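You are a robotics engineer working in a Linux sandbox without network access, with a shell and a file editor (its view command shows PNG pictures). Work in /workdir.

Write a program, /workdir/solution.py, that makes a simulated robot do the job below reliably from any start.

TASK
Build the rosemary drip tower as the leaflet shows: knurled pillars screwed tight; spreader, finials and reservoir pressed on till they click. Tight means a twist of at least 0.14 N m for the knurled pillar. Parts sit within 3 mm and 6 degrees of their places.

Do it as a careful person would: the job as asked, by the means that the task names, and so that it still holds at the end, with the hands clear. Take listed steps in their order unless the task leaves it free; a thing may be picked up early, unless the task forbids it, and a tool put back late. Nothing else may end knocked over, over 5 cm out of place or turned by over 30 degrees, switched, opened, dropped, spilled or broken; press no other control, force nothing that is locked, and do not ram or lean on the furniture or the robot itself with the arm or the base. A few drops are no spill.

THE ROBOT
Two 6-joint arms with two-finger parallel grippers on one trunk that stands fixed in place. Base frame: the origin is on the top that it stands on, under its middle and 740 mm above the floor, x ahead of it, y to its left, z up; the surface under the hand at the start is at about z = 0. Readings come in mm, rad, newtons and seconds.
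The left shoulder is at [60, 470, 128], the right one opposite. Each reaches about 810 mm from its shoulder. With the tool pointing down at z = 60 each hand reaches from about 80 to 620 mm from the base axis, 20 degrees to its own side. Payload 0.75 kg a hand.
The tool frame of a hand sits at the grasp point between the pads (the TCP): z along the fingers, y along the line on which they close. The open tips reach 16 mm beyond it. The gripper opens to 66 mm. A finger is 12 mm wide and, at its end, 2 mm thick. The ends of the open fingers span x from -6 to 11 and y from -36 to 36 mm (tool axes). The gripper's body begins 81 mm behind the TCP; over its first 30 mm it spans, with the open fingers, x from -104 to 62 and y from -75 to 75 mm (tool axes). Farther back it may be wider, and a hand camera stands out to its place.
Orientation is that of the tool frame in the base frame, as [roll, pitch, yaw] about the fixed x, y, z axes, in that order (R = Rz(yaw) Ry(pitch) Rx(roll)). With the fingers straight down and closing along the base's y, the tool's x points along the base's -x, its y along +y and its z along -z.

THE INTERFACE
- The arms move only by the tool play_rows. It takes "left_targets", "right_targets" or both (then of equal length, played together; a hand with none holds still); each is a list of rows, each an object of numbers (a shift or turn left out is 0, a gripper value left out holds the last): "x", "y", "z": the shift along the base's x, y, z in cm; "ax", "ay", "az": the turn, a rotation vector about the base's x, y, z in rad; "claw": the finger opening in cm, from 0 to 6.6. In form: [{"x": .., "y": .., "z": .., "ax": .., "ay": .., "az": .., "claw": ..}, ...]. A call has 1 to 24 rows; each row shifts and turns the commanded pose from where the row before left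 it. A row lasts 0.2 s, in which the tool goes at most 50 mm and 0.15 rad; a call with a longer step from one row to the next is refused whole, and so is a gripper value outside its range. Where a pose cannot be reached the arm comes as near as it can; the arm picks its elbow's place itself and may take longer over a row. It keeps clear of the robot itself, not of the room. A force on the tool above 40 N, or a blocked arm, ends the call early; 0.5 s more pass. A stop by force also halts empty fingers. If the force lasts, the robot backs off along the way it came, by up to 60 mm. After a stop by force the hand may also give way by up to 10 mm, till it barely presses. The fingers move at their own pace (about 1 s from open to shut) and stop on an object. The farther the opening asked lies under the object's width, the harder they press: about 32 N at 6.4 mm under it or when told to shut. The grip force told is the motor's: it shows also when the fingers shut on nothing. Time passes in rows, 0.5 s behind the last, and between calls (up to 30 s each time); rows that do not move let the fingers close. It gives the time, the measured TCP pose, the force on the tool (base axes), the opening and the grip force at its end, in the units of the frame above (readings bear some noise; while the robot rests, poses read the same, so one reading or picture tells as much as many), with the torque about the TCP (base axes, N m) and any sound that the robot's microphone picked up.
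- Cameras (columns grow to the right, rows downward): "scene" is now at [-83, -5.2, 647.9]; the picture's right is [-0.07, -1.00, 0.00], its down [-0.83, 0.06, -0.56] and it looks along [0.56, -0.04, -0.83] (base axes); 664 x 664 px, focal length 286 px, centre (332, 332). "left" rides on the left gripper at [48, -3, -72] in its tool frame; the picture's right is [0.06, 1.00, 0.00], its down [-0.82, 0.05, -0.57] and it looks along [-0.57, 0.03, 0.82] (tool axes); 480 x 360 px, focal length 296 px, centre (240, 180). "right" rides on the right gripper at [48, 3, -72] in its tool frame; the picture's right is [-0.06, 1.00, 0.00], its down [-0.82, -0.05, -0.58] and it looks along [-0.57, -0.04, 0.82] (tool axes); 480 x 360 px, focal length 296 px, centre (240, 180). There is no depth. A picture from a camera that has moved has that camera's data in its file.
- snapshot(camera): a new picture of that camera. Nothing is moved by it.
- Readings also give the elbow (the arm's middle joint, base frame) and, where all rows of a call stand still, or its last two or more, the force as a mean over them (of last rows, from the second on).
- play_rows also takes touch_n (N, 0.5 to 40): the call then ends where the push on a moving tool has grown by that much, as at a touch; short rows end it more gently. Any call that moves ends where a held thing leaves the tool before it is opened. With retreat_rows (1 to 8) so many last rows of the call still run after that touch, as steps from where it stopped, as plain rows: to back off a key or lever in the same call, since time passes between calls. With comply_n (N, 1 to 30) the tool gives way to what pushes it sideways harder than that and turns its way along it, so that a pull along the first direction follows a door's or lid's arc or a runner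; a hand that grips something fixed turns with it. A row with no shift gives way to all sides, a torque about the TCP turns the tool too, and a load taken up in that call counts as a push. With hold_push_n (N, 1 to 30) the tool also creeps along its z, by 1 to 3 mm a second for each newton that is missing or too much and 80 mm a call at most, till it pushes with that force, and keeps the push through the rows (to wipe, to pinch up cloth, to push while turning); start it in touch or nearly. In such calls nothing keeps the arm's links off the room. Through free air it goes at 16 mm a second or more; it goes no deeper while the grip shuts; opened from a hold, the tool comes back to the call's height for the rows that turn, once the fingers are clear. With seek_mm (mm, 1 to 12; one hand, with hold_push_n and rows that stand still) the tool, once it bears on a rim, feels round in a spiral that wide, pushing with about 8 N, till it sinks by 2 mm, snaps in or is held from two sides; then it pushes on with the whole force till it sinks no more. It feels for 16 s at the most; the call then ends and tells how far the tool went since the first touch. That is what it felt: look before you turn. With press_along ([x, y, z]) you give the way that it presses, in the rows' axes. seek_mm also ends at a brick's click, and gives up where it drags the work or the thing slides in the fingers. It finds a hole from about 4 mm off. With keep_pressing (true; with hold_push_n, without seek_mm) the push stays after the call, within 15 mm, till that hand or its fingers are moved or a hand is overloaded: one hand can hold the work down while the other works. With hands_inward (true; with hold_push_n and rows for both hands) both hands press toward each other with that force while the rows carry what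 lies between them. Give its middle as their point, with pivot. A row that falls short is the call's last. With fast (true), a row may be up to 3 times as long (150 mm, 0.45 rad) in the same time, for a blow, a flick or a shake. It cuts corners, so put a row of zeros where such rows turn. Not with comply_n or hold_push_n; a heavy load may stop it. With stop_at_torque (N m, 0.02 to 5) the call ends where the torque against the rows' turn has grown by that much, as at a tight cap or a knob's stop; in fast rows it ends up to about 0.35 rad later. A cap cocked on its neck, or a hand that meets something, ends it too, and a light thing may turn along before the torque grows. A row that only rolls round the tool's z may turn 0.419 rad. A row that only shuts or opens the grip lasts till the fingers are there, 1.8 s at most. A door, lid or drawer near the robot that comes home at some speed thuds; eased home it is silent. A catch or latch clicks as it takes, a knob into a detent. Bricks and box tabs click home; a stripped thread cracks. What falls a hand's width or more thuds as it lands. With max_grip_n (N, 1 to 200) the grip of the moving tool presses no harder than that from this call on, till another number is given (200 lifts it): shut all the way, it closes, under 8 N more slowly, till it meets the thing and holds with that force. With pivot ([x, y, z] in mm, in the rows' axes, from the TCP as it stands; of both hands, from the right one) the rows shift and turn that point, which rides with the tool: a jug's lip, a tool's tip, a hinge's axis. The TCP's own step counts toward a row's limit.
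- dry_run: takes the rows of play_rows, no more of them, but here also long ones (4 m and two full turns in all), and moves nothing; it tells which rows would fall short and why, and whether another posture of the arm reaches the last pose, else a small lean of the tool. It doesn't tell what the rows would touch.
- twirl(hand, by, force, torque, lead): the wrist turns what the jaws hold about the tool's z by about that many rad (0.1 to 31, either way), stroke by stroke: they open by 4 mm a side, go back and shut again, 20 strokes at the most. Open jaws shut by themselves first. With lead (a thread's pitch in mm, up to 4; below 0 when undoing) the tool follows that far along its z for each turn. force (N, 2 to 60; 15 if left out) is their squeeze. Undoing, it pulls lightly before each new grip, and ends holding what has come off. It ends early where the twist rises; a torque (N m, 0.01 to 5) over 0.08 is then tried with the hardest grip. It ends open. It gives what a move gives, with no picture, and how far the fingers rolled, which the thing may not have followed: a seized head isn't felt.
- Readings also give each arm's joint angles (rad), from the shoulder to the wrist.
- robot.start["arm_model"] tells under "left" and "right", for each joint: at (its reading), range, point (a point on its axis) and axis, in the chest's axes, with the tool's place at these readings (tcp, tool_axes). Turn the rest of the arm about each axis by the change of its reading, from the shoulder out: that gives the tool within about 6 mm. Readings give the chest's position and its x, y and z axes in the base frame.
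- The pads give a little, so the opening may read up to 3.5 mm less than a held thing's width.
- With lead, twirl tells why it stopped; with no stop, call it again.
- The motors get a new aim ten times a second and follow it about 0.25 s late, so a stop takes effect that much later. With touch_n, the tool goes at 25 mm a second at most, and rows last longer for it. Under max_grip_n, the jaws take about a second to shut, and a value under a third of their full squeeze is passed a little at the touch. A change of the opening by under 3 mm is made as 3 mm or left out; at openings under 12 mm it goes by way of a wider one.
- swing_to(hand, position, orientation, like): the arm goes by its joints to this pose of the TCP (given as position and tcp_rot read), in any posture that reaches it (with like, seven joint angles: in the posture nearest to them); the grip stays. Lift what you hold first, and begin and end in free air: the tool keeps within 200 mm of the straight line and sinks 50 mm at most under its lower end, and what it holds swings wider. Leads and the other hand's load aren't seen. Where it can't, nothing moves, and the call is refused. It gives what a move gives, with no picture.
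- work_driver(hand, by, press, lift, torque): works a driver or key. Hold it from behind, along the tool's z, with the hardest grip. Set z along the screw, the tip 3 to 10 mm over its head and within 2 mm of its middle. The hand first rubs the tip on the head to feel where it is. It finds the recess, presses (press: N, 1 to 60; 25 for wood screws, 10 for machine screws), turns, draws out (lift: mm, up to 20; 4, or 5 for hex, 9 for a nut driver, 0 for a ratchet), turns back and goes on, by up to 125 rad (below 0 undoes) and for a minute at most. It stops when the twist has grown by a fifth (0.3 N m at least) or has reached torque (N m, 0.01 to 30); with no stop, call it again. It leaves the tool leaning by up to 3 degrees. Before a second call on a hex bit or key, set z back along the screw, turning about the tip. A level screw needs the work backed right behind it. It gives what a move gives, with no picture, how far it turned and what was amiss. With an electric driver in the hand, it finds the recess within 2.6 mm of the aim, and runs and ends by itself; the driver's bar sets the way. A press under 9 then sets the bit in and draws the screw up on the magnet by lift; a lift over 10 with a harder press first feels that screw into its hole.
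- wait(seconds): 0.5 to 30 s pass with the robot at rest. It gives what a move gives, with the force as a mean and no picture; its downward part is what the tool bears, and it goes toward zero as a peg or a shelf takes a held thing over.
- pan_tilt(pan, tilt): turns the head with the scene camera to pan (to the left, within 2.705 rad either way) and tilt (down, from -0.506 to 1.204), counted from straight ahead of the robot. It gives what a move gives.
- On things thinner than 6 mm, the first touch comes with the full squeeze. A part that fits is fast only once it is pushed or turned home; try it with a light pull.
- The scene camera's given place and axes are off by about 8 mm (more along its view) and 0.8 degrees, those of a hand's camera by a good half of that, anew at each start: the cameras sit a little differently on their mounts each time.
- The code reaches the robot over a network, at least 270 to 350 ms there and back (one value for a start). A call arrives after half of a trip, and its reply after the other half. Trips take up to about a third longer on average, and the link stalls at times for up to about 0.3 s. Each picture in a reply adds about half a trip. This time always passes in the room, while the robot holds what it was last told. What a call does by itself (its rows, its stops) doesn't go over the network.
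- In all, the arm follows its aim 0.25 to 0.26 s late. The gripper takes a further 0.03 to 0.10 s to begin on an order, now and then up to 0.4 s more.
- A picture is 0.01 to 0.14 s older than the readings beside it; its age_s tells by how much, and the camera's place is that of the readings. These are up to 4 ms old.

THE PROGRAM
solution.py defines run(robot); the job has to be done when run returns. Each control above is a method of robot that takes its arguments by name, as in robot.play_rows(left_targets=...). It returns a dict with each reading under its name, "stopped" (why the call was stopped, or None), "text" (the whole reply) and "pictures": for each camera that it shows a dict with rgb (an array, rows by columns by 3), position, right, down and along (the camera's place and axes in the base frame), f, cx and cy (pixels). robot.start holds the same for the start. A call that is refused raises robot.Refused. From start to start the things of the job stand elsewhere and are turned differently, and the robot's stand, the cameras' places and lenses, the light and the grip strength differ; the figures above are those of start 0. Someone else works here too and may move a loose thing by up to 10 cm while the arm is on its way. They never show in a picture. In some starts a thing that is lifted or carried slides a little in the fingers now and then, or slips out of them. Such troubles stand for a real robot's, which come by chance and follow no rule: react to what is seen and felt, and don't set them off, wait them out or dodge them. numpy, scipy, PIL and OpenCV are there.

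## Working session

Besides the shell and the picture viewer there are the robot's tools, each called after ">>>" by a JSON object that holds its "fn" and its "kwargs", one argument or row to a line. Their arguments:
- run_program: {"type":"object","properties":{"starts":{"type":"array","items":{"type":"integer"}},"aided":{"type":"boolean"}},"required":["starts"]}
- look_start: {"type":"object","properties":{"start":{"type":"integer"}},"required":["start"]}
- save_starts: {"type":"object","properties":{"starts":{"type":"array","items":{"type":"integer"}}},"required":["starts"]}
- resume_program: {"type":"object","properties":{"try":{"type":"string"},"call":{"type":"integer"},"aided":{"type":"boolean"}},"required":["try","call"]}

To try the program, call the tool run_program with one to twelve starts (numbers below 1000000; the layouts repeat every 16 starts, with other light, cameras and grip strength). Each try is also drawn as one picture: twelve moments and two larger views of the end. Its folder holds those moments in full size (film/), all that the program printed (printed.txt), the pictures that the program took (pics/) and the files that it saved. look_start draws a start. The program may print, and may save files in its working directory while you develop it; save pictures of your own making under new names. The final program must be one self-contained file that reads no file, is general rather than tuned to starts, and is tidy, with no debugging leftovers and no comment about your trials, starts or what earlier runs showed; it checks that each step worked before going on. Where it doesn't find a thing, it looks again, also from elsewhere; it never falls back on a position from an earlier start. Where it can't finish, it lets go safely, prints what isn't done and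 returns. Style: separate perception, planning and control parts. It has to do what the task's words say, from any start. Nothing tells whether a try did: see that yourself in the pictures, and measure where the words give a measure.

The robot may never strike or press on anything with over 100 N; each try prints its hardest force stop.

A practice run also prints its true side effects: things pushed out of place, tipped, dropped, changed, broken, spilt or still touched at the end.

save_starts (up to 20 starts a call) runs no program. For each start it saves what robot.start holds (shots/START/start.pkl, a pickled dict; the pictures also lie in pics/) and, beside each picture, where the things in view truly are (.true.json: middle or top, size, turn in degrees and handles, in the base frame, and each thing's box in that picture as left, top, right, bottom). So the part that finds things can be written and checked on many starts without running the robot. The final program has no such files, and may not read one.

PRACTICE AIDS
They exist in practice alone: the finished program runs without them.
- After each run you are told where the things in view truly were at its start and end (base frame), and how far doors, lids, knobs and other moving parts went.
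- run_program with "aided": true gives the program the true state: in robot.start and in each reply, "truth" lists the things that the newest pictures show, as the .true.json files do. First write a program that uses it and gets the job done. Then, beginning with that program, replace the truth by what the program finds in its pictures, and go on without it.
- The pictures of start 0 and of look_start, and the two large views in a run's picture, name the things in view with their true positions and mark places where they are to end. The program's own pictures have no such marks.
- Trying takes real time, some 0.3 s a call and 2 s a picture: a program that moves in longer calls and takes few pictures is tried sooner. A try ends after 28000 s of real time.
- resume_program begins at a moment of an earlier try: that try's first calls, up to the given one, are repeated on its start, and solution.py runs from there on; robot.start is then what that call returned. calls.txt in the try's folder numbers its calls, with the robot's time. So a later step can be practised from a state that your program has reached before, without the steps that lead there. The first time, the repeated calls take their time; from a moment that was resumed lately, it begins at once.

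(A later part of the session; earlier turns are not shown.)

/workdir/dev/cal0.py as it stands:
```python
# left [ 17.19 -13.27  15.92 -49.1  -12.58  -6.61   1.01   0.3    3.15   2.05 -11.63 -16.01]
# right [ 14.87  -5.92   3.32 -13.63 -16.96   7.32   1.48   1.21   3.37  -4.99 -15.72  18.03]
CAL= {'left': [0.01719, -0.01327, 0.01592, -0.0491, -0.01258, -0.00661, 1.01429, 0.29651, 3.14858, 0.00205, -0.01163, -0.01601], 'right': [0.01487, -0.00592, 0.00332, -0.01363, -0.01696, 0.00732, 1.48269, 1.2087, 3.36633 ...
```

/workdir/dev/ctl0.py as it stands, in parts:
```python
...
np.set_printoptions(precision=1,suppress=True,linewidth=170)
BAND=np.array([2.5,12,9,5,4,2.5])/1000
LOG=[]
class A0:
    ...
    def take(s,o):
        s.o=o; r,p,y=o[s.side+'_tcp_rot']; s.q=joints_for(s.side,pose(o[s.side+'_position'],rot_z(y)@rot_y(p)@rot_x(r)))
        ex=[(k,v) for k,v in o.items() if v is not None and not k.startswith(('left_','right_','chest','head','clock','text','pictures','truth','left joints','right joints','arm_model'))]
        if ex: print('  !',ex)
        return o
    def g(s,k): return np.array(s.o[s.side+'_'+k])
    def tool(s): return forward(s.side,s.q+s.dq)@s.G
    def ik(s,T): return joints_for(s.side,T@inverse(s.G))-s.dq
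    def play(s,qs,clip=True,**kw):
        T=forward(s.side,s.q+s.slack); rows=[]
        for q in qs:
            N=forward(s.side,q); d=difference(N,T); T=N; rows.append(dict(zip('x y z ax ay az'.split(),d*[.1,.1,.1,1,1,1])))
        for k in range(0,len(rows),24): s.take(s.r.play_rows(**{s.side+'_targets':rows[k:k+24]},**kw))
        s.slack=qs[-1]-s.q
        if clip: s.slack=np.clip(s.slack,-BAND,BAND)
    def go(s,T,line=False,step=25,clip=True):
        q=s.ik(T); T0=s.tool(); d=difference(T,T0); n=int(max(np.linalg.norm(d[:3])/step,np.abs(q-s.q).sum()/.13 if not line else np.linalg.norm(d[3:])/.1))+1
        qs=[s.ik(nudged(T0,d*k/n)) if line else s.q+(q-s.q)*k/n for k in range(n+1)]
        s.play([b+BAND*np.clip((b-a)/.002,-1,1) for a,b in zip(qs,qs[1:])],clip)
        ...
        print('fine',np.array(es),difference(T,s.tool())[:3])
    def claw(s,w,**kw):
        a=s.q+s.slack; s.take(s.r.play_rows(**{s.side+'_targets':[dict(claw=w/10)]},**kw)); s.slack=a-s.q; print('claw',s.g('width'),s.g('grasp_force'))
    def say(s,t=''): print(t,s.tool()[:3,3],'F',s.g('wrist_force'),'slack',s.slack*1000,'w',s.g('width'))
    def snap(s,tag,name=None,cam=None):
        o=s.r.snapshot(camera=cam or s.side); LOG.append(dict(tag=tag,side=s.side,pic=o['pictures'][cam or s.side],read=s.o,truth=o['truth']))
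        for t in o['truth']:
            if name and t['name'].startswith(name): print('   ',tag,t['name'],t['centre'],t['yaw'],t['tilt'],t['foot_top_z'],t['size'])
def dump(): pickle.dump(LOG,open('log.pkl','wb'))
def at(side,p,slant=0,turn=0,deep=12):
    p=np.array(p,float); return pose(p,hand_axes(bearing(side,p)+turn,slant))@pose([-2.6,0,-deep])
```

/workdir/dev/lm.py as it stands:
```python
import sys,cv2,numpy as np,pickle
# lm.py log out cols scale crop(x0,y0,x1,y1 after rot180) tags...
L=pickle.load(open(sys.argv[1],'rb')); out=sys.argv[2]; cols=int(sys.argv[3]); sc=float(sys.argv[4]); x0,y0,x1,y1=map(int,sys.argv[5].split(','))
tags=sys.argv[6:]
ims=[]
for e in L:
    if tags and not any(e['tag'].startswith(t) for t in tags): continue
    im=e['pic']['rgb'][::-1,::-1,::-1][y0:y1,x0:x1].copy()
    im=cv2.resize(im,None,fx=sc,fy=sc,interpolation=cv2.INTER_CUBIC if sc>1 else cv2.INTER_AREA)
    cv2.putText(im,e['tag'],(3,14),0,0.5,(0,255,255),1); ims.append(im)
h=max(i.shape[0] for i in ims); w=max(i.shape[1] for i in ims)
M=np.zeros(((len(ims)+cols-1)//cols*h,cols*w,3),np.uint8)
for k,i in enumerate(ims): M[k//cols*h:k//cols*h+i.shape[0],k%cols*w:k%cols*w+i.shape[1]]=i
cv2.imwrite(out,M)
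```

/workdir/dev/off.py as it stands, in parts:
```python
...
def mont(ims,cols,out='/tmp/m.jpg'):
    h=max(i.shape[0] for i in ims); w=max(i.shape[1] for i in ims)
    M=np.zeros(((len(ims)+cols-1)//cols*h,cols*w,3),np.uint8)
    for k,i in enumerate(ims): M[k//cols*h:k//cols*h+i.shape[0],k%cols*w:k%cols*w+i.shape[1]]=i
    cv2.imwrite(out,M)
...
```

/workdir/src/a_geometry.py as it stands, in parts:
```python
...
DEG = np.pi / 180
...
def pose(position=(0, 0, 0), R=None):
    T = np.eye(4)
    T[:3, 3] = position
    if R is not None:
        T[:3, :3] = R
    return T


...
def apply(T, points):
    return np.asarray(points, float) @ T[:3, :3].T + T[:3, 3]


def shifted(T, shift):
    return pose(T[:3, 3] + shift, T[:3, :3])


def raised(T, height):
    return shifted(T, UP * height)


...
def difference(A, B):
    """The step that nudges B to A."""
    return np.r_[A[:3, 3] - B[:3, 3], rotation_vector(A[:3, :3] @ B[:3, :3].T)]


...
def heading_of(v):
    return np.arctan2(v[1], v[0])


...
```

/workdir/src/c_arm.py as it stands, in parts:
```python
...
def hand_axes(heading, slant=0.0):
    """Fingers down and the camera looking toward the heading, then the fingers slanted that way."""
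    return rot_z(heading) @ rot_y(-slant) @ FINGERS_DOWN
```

>>> {"fn": "run_program", "kwargs": {
  "starts": [3]
}}

```text
start 3: the program ran to its end; ended at 164 s after 135 calls; force stops 0; side effects: none; picture: runs/007_start3/film.png
truly, at the start (base frame, mm): tower base middle [224.0, -36.0, 17.0], turned -89.0 degrees; drip saucer middle [127.0, -221.0, 7.0], turned 85.0 degrees; beaker middle [246.0, -512.0, 26.0], turned -5.0 degrees; plain pillar middle [370.0, 105.0, 58.0], turned -90.0 degrees; plain pillar middle [295.0, 105.0, 58.0], turned -90.0 degrees; dark shelf middle [350.0, -77.0, 16.0], turned -86.0 degrees; pale shelf middle [426.0, -72.0, 16.0], turned -86.0 degrees; herb chamber middle [225.0, -227.0, 31.0], turned 80.0 degrees; stem filter middle [41.0, -178.0, 35.0], turned -50.0 degrees; rosemary basket middle [68.0, 163.0, 19.0], turned -176.0 degrees; drip nozzle middle [336.0, -307.0, 46.0], turned -77.0 degrees; sealing ring middle [345.0, 312.0, 4.0], turned -65.0 degrees; reservoir lid middle [468.0, -356.0, 8.0], turned -50.0 degrees; vent stopper middle [350.0, -365.0, 41.0], turned -77.0 degrees; knurled pillar middle [370.0, 245.0, 63.0], turned -90.0 degrees; finial middle [216.0, 161.0, 19.0], turned 179.0 degrees
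truly, at the end (base frame, mm): tower base middle [224.0, -36.0, 17.0], turned -89.0 degrees; drip saucer middle [127.0, -221.0, 7.0], turned 85.0 degrees; beaker middle [246.0, -512.0, 26.0], turned -5.0 degrees; plain pillar middle [370.0, 105.0, 58.0], turned -90.0 degrees; plain pillar middle [295.0, 105.0, 58.0], turned -90.0 degrees; dark shelf middle [350.0, -77.0, 16.0], turned -86.0 degrees; pale shelf middle [426.0, -72.0, 16.0], turned -86.0 degrees; herb chamber middle [225.0, -227.0, 31.0], turned 80.0 degrees; stem filter middle [41.0, -178.0, 35.0], turned -50.0 degrees; rosemary basket middle [68.0, 163.0, 19.0], turned -176.0 degrees; drip nozzle middle [336.0, -307.0, 46.0], turned -77.0 degrees; sealing ring middle [345.0, 312.0, 4.0], turned -65.0 degrees; reservoir lid middle [468.0, -356.0, 8.0], turned -50.0 degrees; vent stopper middle [350.0, -365.0, 41.0], turned -77.0 degrees; knurled pillar middle [370.0, 245.0, 63.0], turned -90.0 degrees; finial middle [216.0, 161.0, 19.0], turned 179.0 degrees
```

```bash
cd /workdir; cat > dev/a10.py <<'EOF'
from off import *
import glob
S=pickle.load(open(sorted(glob.glob('runs/*/sys.pkl'))[-1],'rb')); ims=[]
for p in range(2):
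  for a in range(2):
    for j in range(6):
        c=S[p,:,a,0,j]*1000; q=S[p,:,a,1,j]*1000; q=q-c[0]; c=c-c[0]; sc=[8,3,3.5,4.5,4.5,7][j]
        im=np.full((250,250,3),255,'u1'); cv2.line(im,(0,250),(250,0),(200,200,200)); cv2.rectangle(im,(0,0),(249,249),0)
        P=np.c_[125+c*sc,125-q*sc].astype(int); cv2.polylines(im,[P[:26]],False,(255,0,0))
        for k in range(26,len(P)): cv2.circle(im,tuple(P[k]),2,(0,0,255) if q[k]-q[k-1]>1.5 else (0,160,0) if q[k]-q[k-1]<-1.5 else (130,130,130),-1)
        l=c-q; d=np.r_[0,np.diff(q)]; up=l[d>2]; dn=l[d<-2]
        cv2.putText(im,'j%d b%.1f sd %.1f %.1f'%(j,(up.mean()-dn.mean())/2,up.std(),dn.std()),(3,14),0,.5,0); ims.append(im)
mont(ims,6,'/tmp/m.png')
EOF
python3 dev/a10.py
```

```text
(no output)
```

View /tmp/m.png

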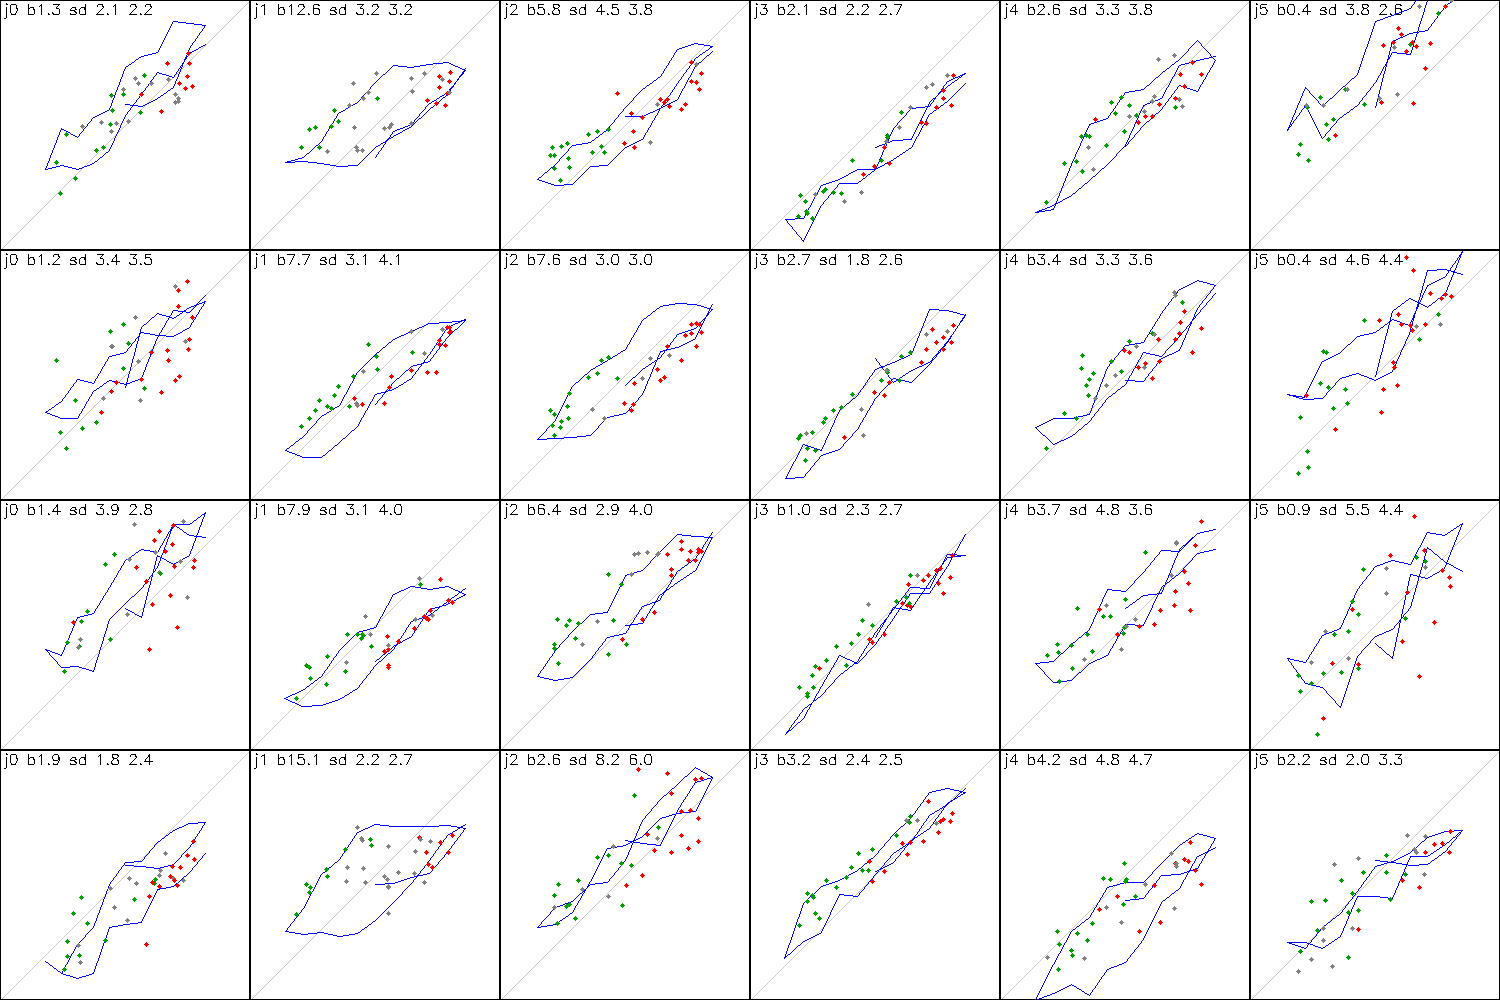

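```bash
cd /workdir; cat > dev/a10.py <<'EOF'
from off import *
import glob
S=pickle.load(open(sorted(glob.glob('runs/*/sys.pkl'))[-1],'rb'))*1000
for p in range(2):
  for a in range(2):
    c=S[p,:,a,0]; q=S[p,:,a,1]; l=(c-q)[1:]; dc=np.diff(c,axis=0); r=[]
    for j in range(6):
        A=np.c_[np.ones(len(l)),np.tanh(dc[:,j]/4),dc[:,j],c[1:,j]-c[0,j]]; r.append(l[:,j]-A@np.linalg.lstsq(A,l[:,j],rcond=None)[0])
    r=np.array(r); C=np.corrcoef(r); print('c05 %.2f c24 %.2f c12 %.2f c03 %.2f'%(C[0,5],C[2,4],C[1,2],C[0,3]),'auto',np.array([np.corrcoef(r[0,k:],r[0,:-k])[0,1] for k in (1,2,3,5)]),'sd slow/rand',r[0,:25].std().round(1),r[0,25:].std().round(1))
EOF
python3 dev/a10.py
cat > dev/e5.py <<'EOF'
def run(robot):
    A=A0(robot,'right'); A.go(at('right',[420,-470,200],.15))
    def seq(name,rows,n=10,**kw):
        P=[A.g('position')]
        for k in range(n):
            A.take(robot.play_rows(right_targets=rows,**kw)); P.append(A.g('position'))
        P=np.array(P)-P[0]; print(name,A.o['clock']); print(P.T[:,1:])
    seq('y.5',[dict(y=.05)],14)
    seq('y2',[dict(y=.2)])
    seq('zero',[dict(y=0)],6)
    seq('y2 4rows',[dict(y=.05)]*4)
    seq('z-3',[dict(z=-.3)])
    seq('z-3 touch',[dict(z=-.3)],touch_n=30)
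    A.claw(0); A.go(at('right',[480,-470,50]))
    for k in range(16):
        A.take(robot.play_rows(right_targets=[dict(z=-.4),{},{},{}])); print(k,A.g('position'),A.g('wrist_force'),A.g('torque')*10,A.q[[1,2,4]]*1000)
        if A.o['stopped']: break
EOF
cat src/a_geometry.py src/c_arm.py dev/cal0.py dev/ctl0.py dev/e5.py > solution.py
```

```text
c05 0.63 c24 -0.48 c12 -0.27 c03 -0.52 auto [0.52 0.4  0.26 0.09] sd slow/rand 1.7 2.3
c05 0.79 c24 -0.32 c12 -0.20 c03 -0.48 auto [0.68 0.54 0.29 0.08] sd slow/rand 1.7 3.7
c05 0.76 c24 -0.52 c12 0.03 c03 -0.65 auto [ 0.43  0.37  0.21 -0.1 ] sd slow/rand 1.8 3.0
c05 0.56 c24 -0.64 c12 -0.59 c03 -0.41 auto [0.51 0.3  0.38 0.28] sd slow/rand 2.1 2.0
```

>>> {"fn": "run_program", "kwargs": {
  "starts": [0],
  "aided": true
}}

```text
start 0: the program ran to its end; ended at 107 s after 78 calls; force stops 1, the hardest at 46 N; side effects: none; picture: runs/008_start0/film.png
truly, at the start (base frame, mm): tower base middle [237.0, -35.0, 17.0], turned 91.0 degrees; drip saucer middle [69.0, -165.0, 7.0], turned -32.0 degrees; beaker middle [308.0, -307.0, 26.0], turned -44.0 degrees; plain pillar middle [436.0, 146.0, 58.0], turned -92.0 degrees; plain pillar middle [361.0, 148.0, 58.0], turned -92.0 degrees; dark shelf middle [391.0, -1.0, 16.0], turned -97.0 degrees; pale shelf middle [466.0, -10.0, 16.0], turned -97.0 degrees; herb chamber middle [565.0, -304.0, 31.0], turned -163.0 degrees; stem filter middle [272.0, -185.0, 35.0], turned -138.0 degrees; rosemary basket middle [340.0, 311.0, 27.0], turned 73.0 degrees; drip nozzle middle [451.0, -316.0, 46.0], turned -90.0 degrees; sealing ring middle [255.0, 148.0, 10.0], turned 1.0 degrees; reservoir lid middle [217.0, -426.0, 8.0], turned -27.0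 degrees; vent stopper middle [451.0, -376.0, 41.0], turned -90.0 degrees; knurled pillar middle [440.0, 286.0, 63.0], turned -92.0 degrees; finial middle [102.0, 93.0, 11.0], turned 145.0 degrees
truly, at the end (base frame, mm): tower base middle [237.0, -35.0, 17.0], turned 91.0 degrees; drip saucer middle [69.0, -165.0, 7.0], turned -32.0 degrees; beaker middle [308.0, -307.0, 26.0], turned -44.0 degrees; plain pillar middle [436.0, 146.0, 58.0], turned -92.0 degrees; plain pillar middle [361.0, 148.0, 58.0], turned -92.0 degrees; dark shelf middle [391.0, -1.0, 16.0], turned -97.0 degrees; pale shelf middle [466.0, -10.0, 16.0], turned -97.0 degrees; herb chamber middle [565.0, -304.0, 31.0], turned -163.0 degrees; stem filter middle [272.0, -185.0, 35.0], turned -138.0 degrees; rosemary basket middle [340.0, 311.0, 27.0], turned 73.0 degrees; drip nozzle middle [451.0, -316.0, 46.0], turned -90.0 degrees; sealing ring middle [255.0, 148.0, 10.0], turned 1.0 degrees; reservoir lid middle [217.0, -426.0, 8.0], turned -27.0 degrees; vent stopper middle [451.0, -376.0, 41.0], turned -90.0 degrees; knurled pillar middle [440.0, 286.0, 63.0], turned -92.0 degrees; finial middle [102.0, 93.0, 11.0], turned 145.0 degrees
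0.1  0.1  0.3  0.3  0.6  0.7]]
y2 31.3
[[ 0.1  0.  -0.2 -0.2 -0.5 -0.6 -0.6 -0.9 -1.  -1.5]
 [ 2.5  3.9  5.5  8.1 10.3 13.  14.7 15.9 18.1 20.5]
 [-0.2 -0.3 -0.6 -0.5 -0.3 -0.4 -0.4 -0.2 -0.2 -0.3]]
zero 38.2
[[ 0.   0.  -0.1 -0.1 -0.1 -0.1]
 [ 0.   0.   0.   0.1  0.1  0.1]
 [ 0.1  0.1  0.2  0.3  0.3  0.4]]
y2 4rows 55.4
[[ 0.2  0.1 -0.1  0.  -0.2 -0.1 -0.4 -0.4 -0.6 -0.3]
 [ 1.6  4.8  6.   7.   8.8 11.4 13.8 16.  18.3 19.7]
 [ 0.3  0.5  0.3  0.8  0.7  0.8  1.1  1.4  1.4  1.5]]
z-3 66.5
[[  0.5   0.4   0.6   0.5   0.8   0.1   0.3   0.1   1.    0.4]
 [  0.2   0.3   0.5   0.8   0.7   0.6   0.8   1.    1.1   1.3]
 [  0.   -3.6  -5.8  -8.1 -10.3 -14.2 -17.2 -19.1 -22.  -24.9]]
z-3 touch 77.8
[[  0.   -0.3  -0.6  -0.6  -0.9   0.1  -0.2  -0.5   0.5   0. ]
 [  0.3   0.2   0.3   0.6   0.1   0.5   0.4   0.3   0.5   0.1]
 [ -2.8  -5.5  -9.  -11.6 -15.1 -17.5 -20.4 -23.1 -26.6 -29.3]]
claw 0.0 22.4
0 [ 484.1 -472.9   51. ] [-5.3 -0.2  3.6] [ 0.4  3.3 -0.6] [ 376.9 1659.  1154.8]
1 [ 485.3 -474.4   48.5] [-0.5  0.   4.4] [ 0.8  3.  -0.3] [ 383.  1658.4 1147.4]
2 [ 485.6 -474.5   45.4] [0.5 0.3 4.5] [ 0.5  2.9 -0.2] [ 388.  1661.9 1137.9]
3 [ 486.4 -474.6   40.7] [1.1 0.  4.5] [ 0.1  2.8 -0.2] [ 396.3 1665.9 1123.6]
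4 [ 486.2 -474.5   36.3] [3.  0.3 4. ] [ 0.3  2.8 -0.2] [ 403.2 1671.2 1112.4]
5 [ 485.6 -474.8   33.4] [2.  0.6 4.7] [0.4 3.1 0. ] [ 405.6 1678.4 1101.9]
6 [ 486.2 -474.5   29.1] [ 0.7 -0.2  5.6] [0.4 3.1 0. ] [ 414.3 1680.4 1091.2]
7 [ 486.6 -474.6   24.9] [0.3 0.8 3.7] [ 0.1  3.1 -0.1] [ 422.4 1683.  1080.5]
8 [ 486.  -474.6   21.5] [1.6 0.  4.9] [ 0.3  2.8 -0.2] [ 426.4 1689.3 1070.1]
9 [ 486.6 -474.9   16.7] [0.  0.3 4.2] [ 0.3  2.9 -0.3] [ 436.9 1690.3 1059.6]
10 [ 486.7 -474.7   16.4] [ 4.7 -0.7 12.8] [0.1 3.2 0.4] [ 437.1 1691.1 1057.6]
11 [ 486.6 -474.7   16.4] [-1.5  0.  18.6] [-0.3  3.6 -0.2] [ 434.6 1695.3 1052. ]
12 [ 486.6 -474.7   16.3] [-4.6  1.4 25.8] [-0.3  3.7  0.3] [ 433.  1698.2 1047.6]
13 [ 486.5 -474.7   16.2] [-8.7  1.6 33.8] [-0.2  4.4  0. ] [ 431.8 1700.7 1044.4]
  ! [('stopped', 'stopped in row 3 (right hand): the force on the tool passed its limit at 46 N (the readings are from after the stop); the commanded pose is now the measured one'), ('stops so far', '1, the hardest at 46 N'), ('stopped in row 3 (right hand)', 'the force on the tool passed its limit at 46 N (the readings are from after the stop); the commanded pose is now the measured one')]
14 [ 486.7 -475.2   16.5] [-2.1  0.4  0.1] [ 0.7 -2.2 -0.3] [ 430.7 1701.3 1042.8]
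```

```bash
cd /workdir
python3 - <<'EOF'
s=open('/workdir/dev/ctl0.py').read()
s=s.replace("BAND=np.array([2.5,12,9,5,4,2.5])/1000","BAND=np.array([1,9,4,1.5,2,.5])/1000")
s=s.replace("    def claw(s,","""    def step(s,d,w=(0,0,0),n=1,**kw):
        s.take(s.r.play_rows(**{s.side+'_targets':[dict(zip('x y z ax ay az'.split(),np.r_[np.array(d)/10,w]/n))]*n},**kw))
    def down(s,T,hs,tol=.5):
        es=[]
        for h in hs:
            d=difference(raised(T,h),s.tool()); es.append(np.hypot(*d[:2])); s.step(d[:3]*[.8,.8,1],d[3:]*.7,int(abs(d[2])/5)+1)
        for k in range(5):
            d=difference(raised(T,h),s.tool()); es.append(np.hypot(*d[:2]))
            if es[-1]<tol: break
            s.step(d[:3]*[.9,.9,0])
        print('down',np.array(es),d[:3],d[3:]/DEG)
    def push(s,T,F,n=12,dz=2.5):
        f0=s.g('wrist_force')[2]; out=[]
        for k in range(n):
            d=difference(T,s.tool()); s.step([d[0]*.5,d[1]*.5,-dz]); d=difference(s.tool(),T); f=s.g('wrist_force')[2]-f0; out.append('(%.1f %.1f %.1f|%.0f)'%(*d[:3],f))
            if f>F: break
        print('push',*out)
    def claw(s,""")
open('/workdir/dev/ctl0.py','w').write(s)
EOF
cat > dev/e4.py <<'EOF'
def run(robot):
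    L=A0(robot,'left'); R=A0(robot,'right')
    R.go(at('right',[170,-200,200],.6)); R.go(at('right',[185,-110,60],.85))
    G=at('left',[438,216,82]); L.go(raised(G,80)); L.claw(42); L.down(G,[50,20,5,0]); L.claw(0)
    L.go(raised(G,30),True,6); L.go(raised(G,125),True)
    S=at('left',[235.8,33,74+33.5]); L.go(raised(S,100)); L.down(S,[50,20,10,5,2]); R.snap('hover')
    L.push(S,8); R.snap('on')
    for k in range(5):
        o=L.take(robot.twirl(hand='left',by=6,force=20,torque=0.2,lead=1.5)); L.say(); print(o['clock']); R.snap('tw%d'%k,'tower')
    dump()
EOF
cat src/a_geometry.py src/c_arm.py dev/cal0.py dev/ctl0.py dev/e4.py > solution.py
```

```text
(no output)
```

>>> {"fn": "run_program", "kwargs": {
  "starts": [0],
  "aided": true
}}

```text
start 0: the program ran to its end; ended at 406 s after 47 calls; force stops 0; side effects: drip low is still touched; picture: runs/009_start0/film.png
truly, at the start (base frame, mm): tower base middle [237.0, -35.0, 17.0], turned 91.0 degrees; drip saucer middle [69.0, -165.0, 7.0], turned -32.0 degrees; beaker middle [308.0, -307.0, 26.0], turned -44.0 degrees; plain pillar middle [436.0, 146.0, 58.0], turned -92.0 degrees; plain pillar middle [361.0, 148.0, 58.0], turned -92.0 degrees; dark shelf middle [391.0, -1.0, 16.0], turned -97.0 degrees; pale shelf middle [466.0, -10.0, 16.0], turned -97.0 degrees; herb chamber middle [565.0, -304.0, 31.0], turned -163.0 degrees; stem filter middle [272.0, -185.0, 35.0], turned -138.0 degrees; rosemary basket middle [340.0, 311.0, 27.0], turned 73.0 degrees; drip nozzle middle [451.0, -316.0, 46.0], turned -90.0 degrees; sealing ring middle [255.0, 148.0, 10.0], turned 1.0 degrees; reservoir lid middle [217.0, -426.0, 8.0], turned -27.0 degrees; vent stopper middle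 [451.0, -376.0, 41.0], turned -90.0 degrees; knurled pillar middle [440.0, 286.0, 63.0], turned -92.0 degrees; finial middle [102.0, 93.0, 11.0], turned 145.0 degrees
truly, at the end (base frame, mm): tower base middle [238.0, -35.0, 17.0], turned 91.0 degrees; drip saucer middle [69.0, -165.0, 7.0], turned -32.0 degrees; beaker middle [308.0, -307.0, 26.0], turned -44.0 degrees; plain pillar middle [436.0, 146.0, 58.0], turned -92.0 degrees; plain pillar middle [361.0, 148.0, 58.0], turned -92.0 degrees; dark shelf middle [391.0, -1.0, 16.0], turned -97.0 degrees; pale shelf middle [466.0, -10.0, 16.0], turned -97.0 degrees; herb chamber middle [565.0, -304.0, 31.0], turned -163.0 degrees; rosemary basket middle [340.0, 311.0, 27.0], turned 73.0 degrees; drip nozzle middle [451.0, -316.0, 46.0], turned -90.0 degrees; sealing ring middle [255.0, 148.0, 10.0], turned 1.0 degrees; vent stopper middle [451.0, -376.0, 41.0], turned -90.0 degrees; knurled pillar middle [440.0, 286.0, 63.0], turned -92.0 degrees; finial middle [102.0, 93.0, 11.0], turned 145.0 degrees; knurled pillar middle [237.0, 33.0, 77.0], turned 20.0 degrees; finial middle [108.0, 337.0, 11.0], turned 16.0 degrees
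claw 42.2 0.1
down [1.6 2.4 1.1 1.6 0.9 0.8 0.7 0.4] [0.4 0.1 3.8] [-0.4 -0.2 -0.3]
claw 24.1 31.7
down [0.8 2.6 0.4 1.5 0.5 0.5 0.5] [ 0.2  0.4 -3.2] [0.4 0.3 0.3]
push (-0.4 0.5 2.4|-0) (-0.3 -0.1 1.5|-0) (-0.6 0.2 -0.8|-1) (-0.2 0.1 -2.2|0) (-0.2 0.6 -4.1|0) (0.0 0.3 -5.1|2) (0.6 0.2 -6.5|1) (0.4 0.5 -8.5|2) (0.8 -0.1 -9.6|3) (0.9 -0.3 -11.8|2) (0.8 0.3 -12.8|11)
  ! [('fingers rolled', 2.688), ('strokes', 5)]
 [237.5  31.7  91.9] F [ 1.8 -3.2  3.5] slack [-1.   3.  -0.3  1.5 -2.   0.5] w 66.0
145.3
    tw0 tower base [237.0, -35.0, 17.0] 91.0 0 [0.0, 33.0] [190.0, 110.0, 33.0]
  ! [('fingers rolled', 2.199), ('strokes', 3)]
 [239.9  30.2  82.3] F [-2.7  6.7  0. ] slack [-1.   3.  -0.3  1.5 -2.   0.5] w 66.0
209.4
    tw1 tower base [237.0, -34.0, 17.0] 91.0 0 [0.0, 33.0] [190.0, 110.0, 33.0]
  ! [('fingers rolled', 0.803), ('strokes', 3)]
 [233.3  28.3 105.5] F [ 0.5 -0.6 -0.7] slack [-1.   3.  -0.3  1.5 -2.   0.5] w 66.0
282.1
    tw2 tower base [237.0, -35.0, 17.0] 91.0 0 [0.0, 33.0] [190.0, 110.0, 33.0]
  ! [('fingers rolled', 1.292), ('strokes', 3)]
 [238.7  30.3  89.9] F [ 2.5 -5.9  3.3] slack [-1.   3.  -0.3  1.5 -2.   0.5] w 66.0
356.8
    tw3 tower base [237.0, -35.0, 17.0] 91.0 0 [0.0, 33.0] [190.0, 110.0, 33.0]
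  ! [('stopped', 'the arm has no room for the strokes'), ('fingers rolled', 3.159), ('strokes', 5)]
 [237.9  31.6  86.5] F [-2.1  4.5 -0.4] slack [-1.   3.  -0.3  1.5 -2.   0.5] w 23.1
405.0
    tw4 tower base [238.0, -35.0, 17.0] 91.0 0 [0.0, 33.0] [190.0, 110.0, 33.0]
```

```bash
cd /workdir; python3 dev/lm.py runs/009_start0/log.pkl /tmp/m.jpg 7 1.8 180,0,300,300
```

```text
(no output)
```

View /tmp/m.jpg

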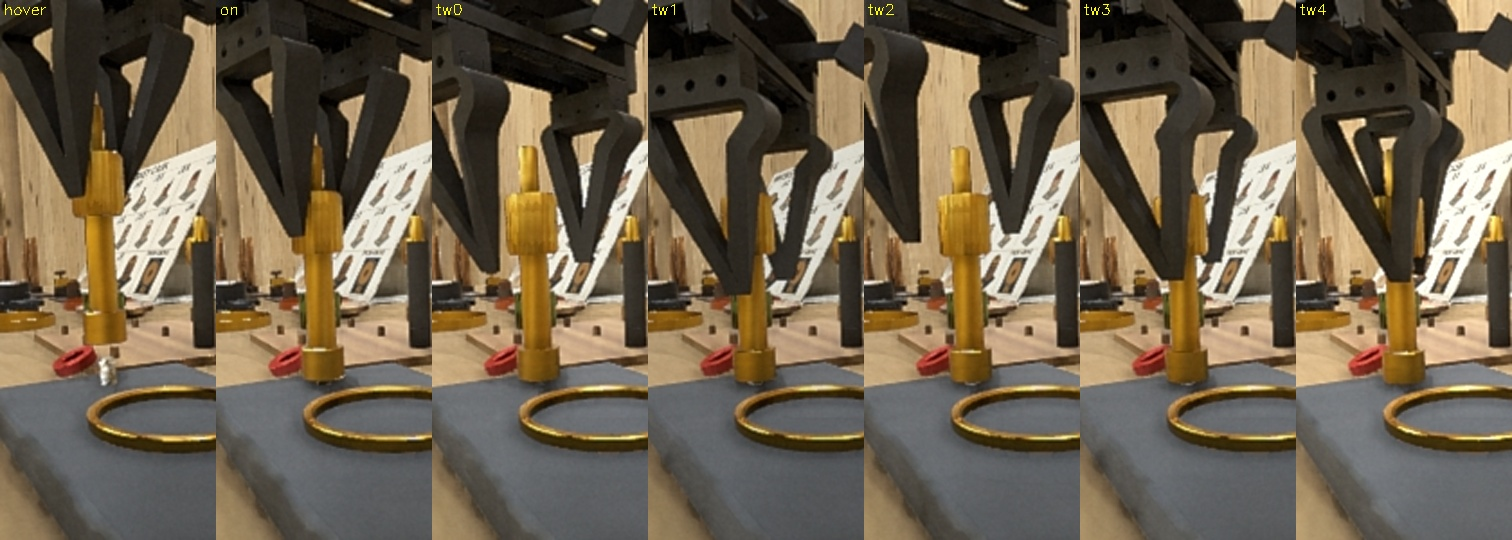

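```bash
cd /workdir; grep -n -B2 -m1 twirl runs/009_start0/calls.txt; cat > dev/e4.py <<'EOF'
def run(robot):
    L=A0(robot,'left'); R=A0(robot,'right')
    print(L.q)
    C=apply(L.tool(),[2.6,0,12]); print(C)
    def T(h): return pose(C,hand_axes(h))@pose([-2.6,0,-12])
    def roll(a,**kw):
        h=heading_of(-L.tool()[:3,0]); n=int(abs(a)/.14)+1
        L.slack*=0; L.play([L.ik(T(h-a*(k+1)/n)) for k in range(n)],**kw)
    for s in range(4):
        L.claw(36); roll(-2.6-L.q[5]); roll(0.001); L.say('back'); L.claw(0); out=[]
        for k in range(6):
            roll(.85); out.append('%.2f(%.1f,%.0f)'%(L.g('torque')[2],L.tool()[2,3],L.g('wrist_force')[2]))
        print(*out,L.o['clock'],L.g('width')); R.snap('s%d'%s,('knurl','tower'))
    L.claw(50)
    dump()
EOF
cat src/a_geometry.py src/c_arm.py dev/cal0.py dev/ctl0.py dev/e4.py > solution.py
```

```text
36-36 71.9 s play_rows
37-37 72.4 s snapshot
38:38 145.3 s twirl
```

>>> {"fn": "resume_program", "kwargs": {
  "try": "009_start0",
  "call": 37,
  "aided": true
}}

```text
start 0: the program ran to its end; ended at 181 s after 48 calls; force stops 0; side effects: none; picture: runs/010_start0/film.png
truly, at the start (base frame, mm): tower base middle [237.0, -35.0, 17.0], turned 91.0 degrees; drip saucer middle [69.0, -165.0, 7.0], turned -32.0 degrees; beaker middle [308.0, -307.0, 26.0], turned -44.0 degrees; plain pillar middle [436.0, 146.0, 58.0], turned -92.0 degrees; plain pillar middle [361.0, 148.0, 58.0], turned -92.0 degrees; dark shelf middle [391.0, -1.0, 16.0], turned -97.0 degrees; pale shelf middle [466.0, -10.0, 16.0], turned -97.0 degrees; herb chamber middle [565.0, -304.0, 31.0], turned -163.0 degrees; stem filter middle [272.0, -185.0, 35.0], turned -138.0 degrees; rosemary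 basket middle [340.0, 311.0, 27.0], turned 73.0 degrees; drip nozzle middle [451.0, -316.0, 46.0], turned -90.0 degrees; sealing ring middle [255.0, 148.0, 10.0], turned 1.0 degrees; reservoir lid middle [217.0, -426.0, 8.0], turned -27.0 degrees; vent stopper middle [451.0, -376.0, 41.0], turned -90.0 degrees; knurled pillar middle [440.0, 286.0, 63.0], turned -92.0 degrees; finial middle [102.0, 93.0, 11.0], turned 145.0 degrees
truly, at the end (base frame, mm): tower base middle [246.0, -39.0, 17.0], turned 86.0 degrees; drip saucer middle [69.0, -165.0, 7.0], turned -32.0 degrees; beaker middle [308.0, -307.0, 26.0], turned -44.0 degrees; plain pillar middle [436.0, 146.0, 58.0], turned -92.0 degrees; plain pillar middle [361.0, 148.0, 58.0], turned -92.0 degrees; dark shelf middle [391.0, -1.0, 16.0], turned -97.0 degrees; pale shelf middle [466.0, -10.0, 16.0], turned -97.0 degrees; herb chamber middle [565.0, -304.0, 31.0], turned -163.0 degrees; rosemary basket middle [340.0, 311.0, 27.0], turned 73.0 degrees; drip nozzle middle [451.0, -316.0, 46.0], turned -90.0 degrees; sealing ring middle [255.0, 148.0, 10.0], turned 1.0 degrees; vent stopper middle [451.0, -376.0, 41.0], turned -90.0 degrees; knurled pillar middle [440.0, 286.0, 63.0], turned -92.0 degrees; finial middle [102.0, 93.0, 11.0], turned 145.0 degrees; knurled pillar middle [252.0, 29.0, 75.0], turned -131.0 degrees; finial middle [108.0, 337.0, 11.0], turned 16.0 degrees
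  ! [('taken', '')]
  ! [('taken', '')]
[-1.2  0.4  1.3  0.1  1.4  0. ]
[236.7  33.1  94.7]
claw 36.0 0.0
back [237.6  35.6 104.9] F [  6.8 -16.8   0.3] slack [-0.1 -8.   4.  -1.5 -2.   0.5] w 36.0
claw 24.1 31.5
-0.01(106.9,-12) 0.00(107.2,-9) 0.01(106.8,-12) -0.01(105.2,-8) -0.01(105.3,-5) -0.03(105.3,-9) 95.6 23.8
    s0 tower base [236.0, -35.0, 17.0] 91.0 0 [0.0, 33.0] [190.0, 110.0, 33.0]
    s0 knurled pillar [440.0, 286.0, 63.0] -92.0 0 [8.0, 118.0] [25.0, 25.0, 110.0]
claw 36.0 0.0
back [237.1  35.8 107.3] F [  8.  -16.4   0.1] slack [-1.   2.1 -1.1  1.5  0.7 -0.5] w 36.0
claw 23.5 32.4
0.01(107.1,-6) 0.00(107.1,-3) 0.03(107.3,-3) 0.00(107.5,-1) 0.03(107.2,3) 0.02(106.7,-0) 123.3 23.5
    s1 tower base [234.0, -37.0, 17.0] 92.0 0 [0.0, 33.0] [190.0, 110.0, 33.0]
    s1 knurled pillar [440.0, 286.0, 63.0] -92.0 0 [8.0, 118.0] [25.0, 25.0, 110.0]
claw 35.7 0.0
back [236.8  35.2 106.5] F [  6.8 -17.3   0.4] slack [-0.9  1.7 -3.2  1.5  2.  -0.5] w 35.7
claw 24.1 31.7
-0.03(107.7,-5) 0.00(106.9,0) 0.01(107.1,-3) 0.03(106.9,0) 0.06(106.8,2) 0.06(106.3,2) 151.3 23.8
    s2 tower base [237.0, -35.0, 17.0] 90.0 0 [0.0, 33.0] [190.0, 110.0, 33.0]
    s2 knurled pillar [440.0, 286.0, 63.0] -92.0 0 [8.0, 118.0] [25.0, 25.0, 110.0]
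claw 35.7 0.1
back [237.7  35.8 106.2] F [  7.5 -16.    1. ] slack [-1.  -0.4 -1.   1.5  1.9  0.3] w 35.7
claw 24.1 32.4
  ! [('stopped', 'stopped in row 6 (left hand): the held thing left the tool; the commanded pose is now the measured one'), ('stopped in row 6 (left hand)', 'the held thing left the tool; the commanded pose is now the measured one')]
0.03(108.0,-3) 0.04(107.2,-7) 0.01(106.5,-4) 0.18(106.6,1) 0.14(106.7,-1) -0.01(109.0,-1) 178.8 0.0
    s3 tower base [246.0, -39.0, 17.0] 86.0 0 [0.0, 33.0] [190.0, 110.0, 33.0]
    s3 knurled pillar [440.0, 286.0, 63.0] -92.0 0 [8.0, 118.0] [25.0, 25.0, 110.0]
claw 50.3 0.1
```

```bash
cd /workdir
cat > dev/e6.py <<'EOF'
def run(robot):
    L=A0(robot,'left'); R=A0(robot,'right')
    L.go(at('left',[300,470,280]))
    def side(A,tag,p,turn=0,back=45,slant=.85,low=30):
        T=at(A.side,p,slant,turn,0); al=T[:3,:3]@[-.574,0,.818]; T=shifted(T,-al*back); T[2,3]=max(T[2,3],low)
        U=T.copy(); U[2,3]=170; A.go(U); A.go(raised(T,10),True); A.go(T); A.snap(tag,('reservoir','spread') if tag in('reserv','spreader') else None); A.go(U,True)
    side(R,'chamber',(565,-304,30),.55); side(R,'reserv',(357,-205,30),.15); side(R,'filter',(272,-185,35),.1); side(R,'lid',(217,-426,12),1.1,back=50,slant=.7)
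    side(R,'saucer',(69,-165,10),.5,slant=.6)
    for tag,p,w in (('nozzle',(451,-316,62),32),('stopper',(451,-376,48),36)):
        G=at('right',p); R.go(raised(G,90)); R.snap('rack'); R.claw(w); R.down(G,[50,20,5,0]); R.claw(0); R.go(raised(G,35),True,6); R.go(raised(G,130),True); R.snap(tag+'held')
        R.go(at('right',[250,-40,150])); T=at('left',[250,-40,135],.96,0,0); L.go(shifted(T,-T[:3,:3]@[-.574,0,.818]*170)); L.go(shifted(T,-T[:3,:3]@[-.574,0,.818]*110)); L.snap(tag,tag[:0]); L.go(at('left',[250,300,250],.4))
        R.go(raised(G,130)); R.down(G,[60,35,24]); R.push(G,8,14); R.claw(w); R.go(raised(G,130),True)
    R.go(at('right',[300,-470,280]))
    side(L,'spreader',(176,286,8),.5,slant=.5,back=30);side(L,'finial',(102,93,11),0,slant=.7,back=30)
    side(L,'knurled',(440,286,75),.3,back=50); side(L,'plain',(361,148,65),0,back=50)
    L.go(at('left',[300,470,280])); L.snap('scene',cam='scene')
    dump()
EOF
cat src/a_geometry.py src/c_arm.py dev/cal0.py dev/ctl0.py dev/e6.py > solution.py
```

```text
(no output)
```

>>> {"fn": "run_program", "kwargs": {
  "starts": [0],
  "aided": true
}}

```text
start 0: the program ran to its end; ended at 347 s after 144 calls; force stops 0; side effects: none; picture: runs/011_start0/film.png
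truly, at the start (base frame, mm): tower base middle [237.0, -35.0, 17.0], turned 91.0 degrees; drip saucer middle [69.0, -165.0, 7.0], turned -32.0 degrees; beaker middle [308.0, -307.0, 26.0], turned -44.0 degrees; plain pillar middle [436.0, 146.0, 58.0], turned -92.0 degrees; plain pillar middle [361.0, 148.0, 58.0], turned -92.0 degrees; dark shelf middle [391.0, -1.0, 16.0], turned -97.0 degrees; pale shelf middle [466.0, -10.0, 16.0], turned -97.0 degrees; herb chamber middle [565.0, -304.0, 31.0], turned -163.0 degrees; stem filter middle [272.0, -185.0, 35.0], turned -138.0 degrees; rosemary basket middle [340.0, 311.0, 27.0], turned 73.0 degrees; drip nozzle middle [451.0, -316.0, 46.0], turned -90.0 degrees; sealing ring middle [255.0, 148.0, 10.0], turned 1.0 degrees; reservoir lid middle [217.0, -426.0, 8.0], turned -27.0 degrees; vent stopper middle [451.0, -376.0, 41.0], turned -90.0 degrees; knurled pillar middle [440.0, 286.0, 63.0], turned -92.0 degrees; finial middle [102.0, 93.0, 11.0], turned 145.0 degrees
truly, at the end (base frame, mm): tower base middle [237.0, -35.0, 17.0], turned 91.0 degrees; drip saucer middle [3.0, -153.0, 7.0], turned -32.0 degrees; beaker middle [308.0, -307.0, 26.0], turned -44.0 degrees; plain pillar middle [436.0, 146.0, 58.0], turned -92.0 degrees; plain pillar middle [361.0, 148.0, 58.0], turned -92.0 degrees; dark shelf middle [391.0, -1.0, 16.0], turned -97.0 degrees; pale shelf middle [466.0, -10.0, 16.0], turned -97.0 degrees; herb chamber middle [565.0, -304.0, 31.0], turned -163.0 degrees; stem filter middle [272.0, -185.0, 35.0], turned -138.0 degrees; rosemary basket middle [340.0, 311.0, 27.0], turned 73.0 degrees; drip nozzle middle [451.0, -319.0, 46.0], turned -89.0 degrees; sealing ring middle [255.0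, 148.0, 10.0], turned 1.0 degrees; reservoir lid middle [217.0, -426.0, 8.0], turned -27.0 degrees; vent stopper middle [431.0, -378.0, 49.0], turned -91.0 degrees; knurled pillar middle [440.0, 286.0, 63.0], turned -92.0 degrees; finial middle [102.0, 93.0, 11.0], turned 145.0 degrees
    reserv reservoir lid [217.0, -426.0, 8.0] -27.0 0 [0.0, 15.0] [56.0, 55.0, 15.0]
  ! [('right hand out of reach, approached as far as the arm can', "row 5 (row 5: the arm would meet the robot's body; short by 19.0 mm and 0.0 rad)")]
  ! [('right hand out of reach, approached as far as the arm can', "row 1 (row 1: the arm would meet the robot's body; short by 9.0 mm and 0.0 rad)")]
claw 32.0 0.1
down [2.4 2.9 0.9 0.6 0.5 0.6 0.6 1.  0.8] [0.8 0.3 2.8] [ 0.1 -0.4  0.1]
claw 13.9 32.1
down [2.2 3.8 1.6 0.7 0.6 0.6 0.4] [ 0.4  0.1 -1.5] [-0.2  0.2 -0.3]
push (-0.1 0.2 24.1|1) (0.3 0.0 22.2|1) (0.6 0.0 19.8|1) (1.1 0.1 17.8|1) (0.3 -0.4 15.2|2) (0.5 -0.0 12.4|0) (0.2 -0.5 10.1|1) (0.4 0.3 8.5|3) (-0.2 0.8 4.9|2) (-0.3 0.7 2.2|2) (-0.2 1.0 -0.6|2) (-0.2 0.7 -3.2|4) (0.0 0.8 -3.4|9)
claw 32.0 0.1
claw 35.7 0.1
down [1.2 1.  1.2 0.5 0.8 0.1] [-0.1  0.1  1.4] [ 0.1 -0.1  0.4]
claw 16.3 32.3
down [1.7 1.7 1.3 0.8 0.6 0.6 0.5] [-0.1  0.5  2.7] [ 0.   0.1 -0.3]
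push (0.1 -0.4 20.4|-0) (-0.7 -0.5 17.1|0) (-0.6 -0.1 15.2|0) (-0.5 0.6 12.2|0) (-0.1 0.6 10.4|2) (0.2 0.6 10.2|6) (1.5 1.1 10.1|12)
claw 36.0 0.1
    spreader reservoir lid [217.0, -426.0, 8.0] -27.0 0 [0.0, 15.0] [56.0, 55.0, 15.0]
  ! [('left hand out of reach, approached as far as the arm can', "row 1 (row 1: the arm can't take that pose from this posture; short by 5.0 mm and 0.0 rad)")]
```

```bash
cd /workdir; python3 dev/lm.py runs/011_start0/log.pkl /tmp/m.jpg 6 1.7 165,30,315,340 chamber reserv filter lid saucer nozzle stopper spreader knurled plain; python3 -c "
import pickle,glob
S={}
for f in glob.glob('runs/*/log.pkl'):
  for e in pickle.load(open(f,'rb')):
    for t in e['truth'] or []: S.setdefault(t['name'],(f,t['centre'],t['size'],t['yaw']))
for k,v in list(S.items())[15:]: print(k,v)"
```

```text
(no output)
```

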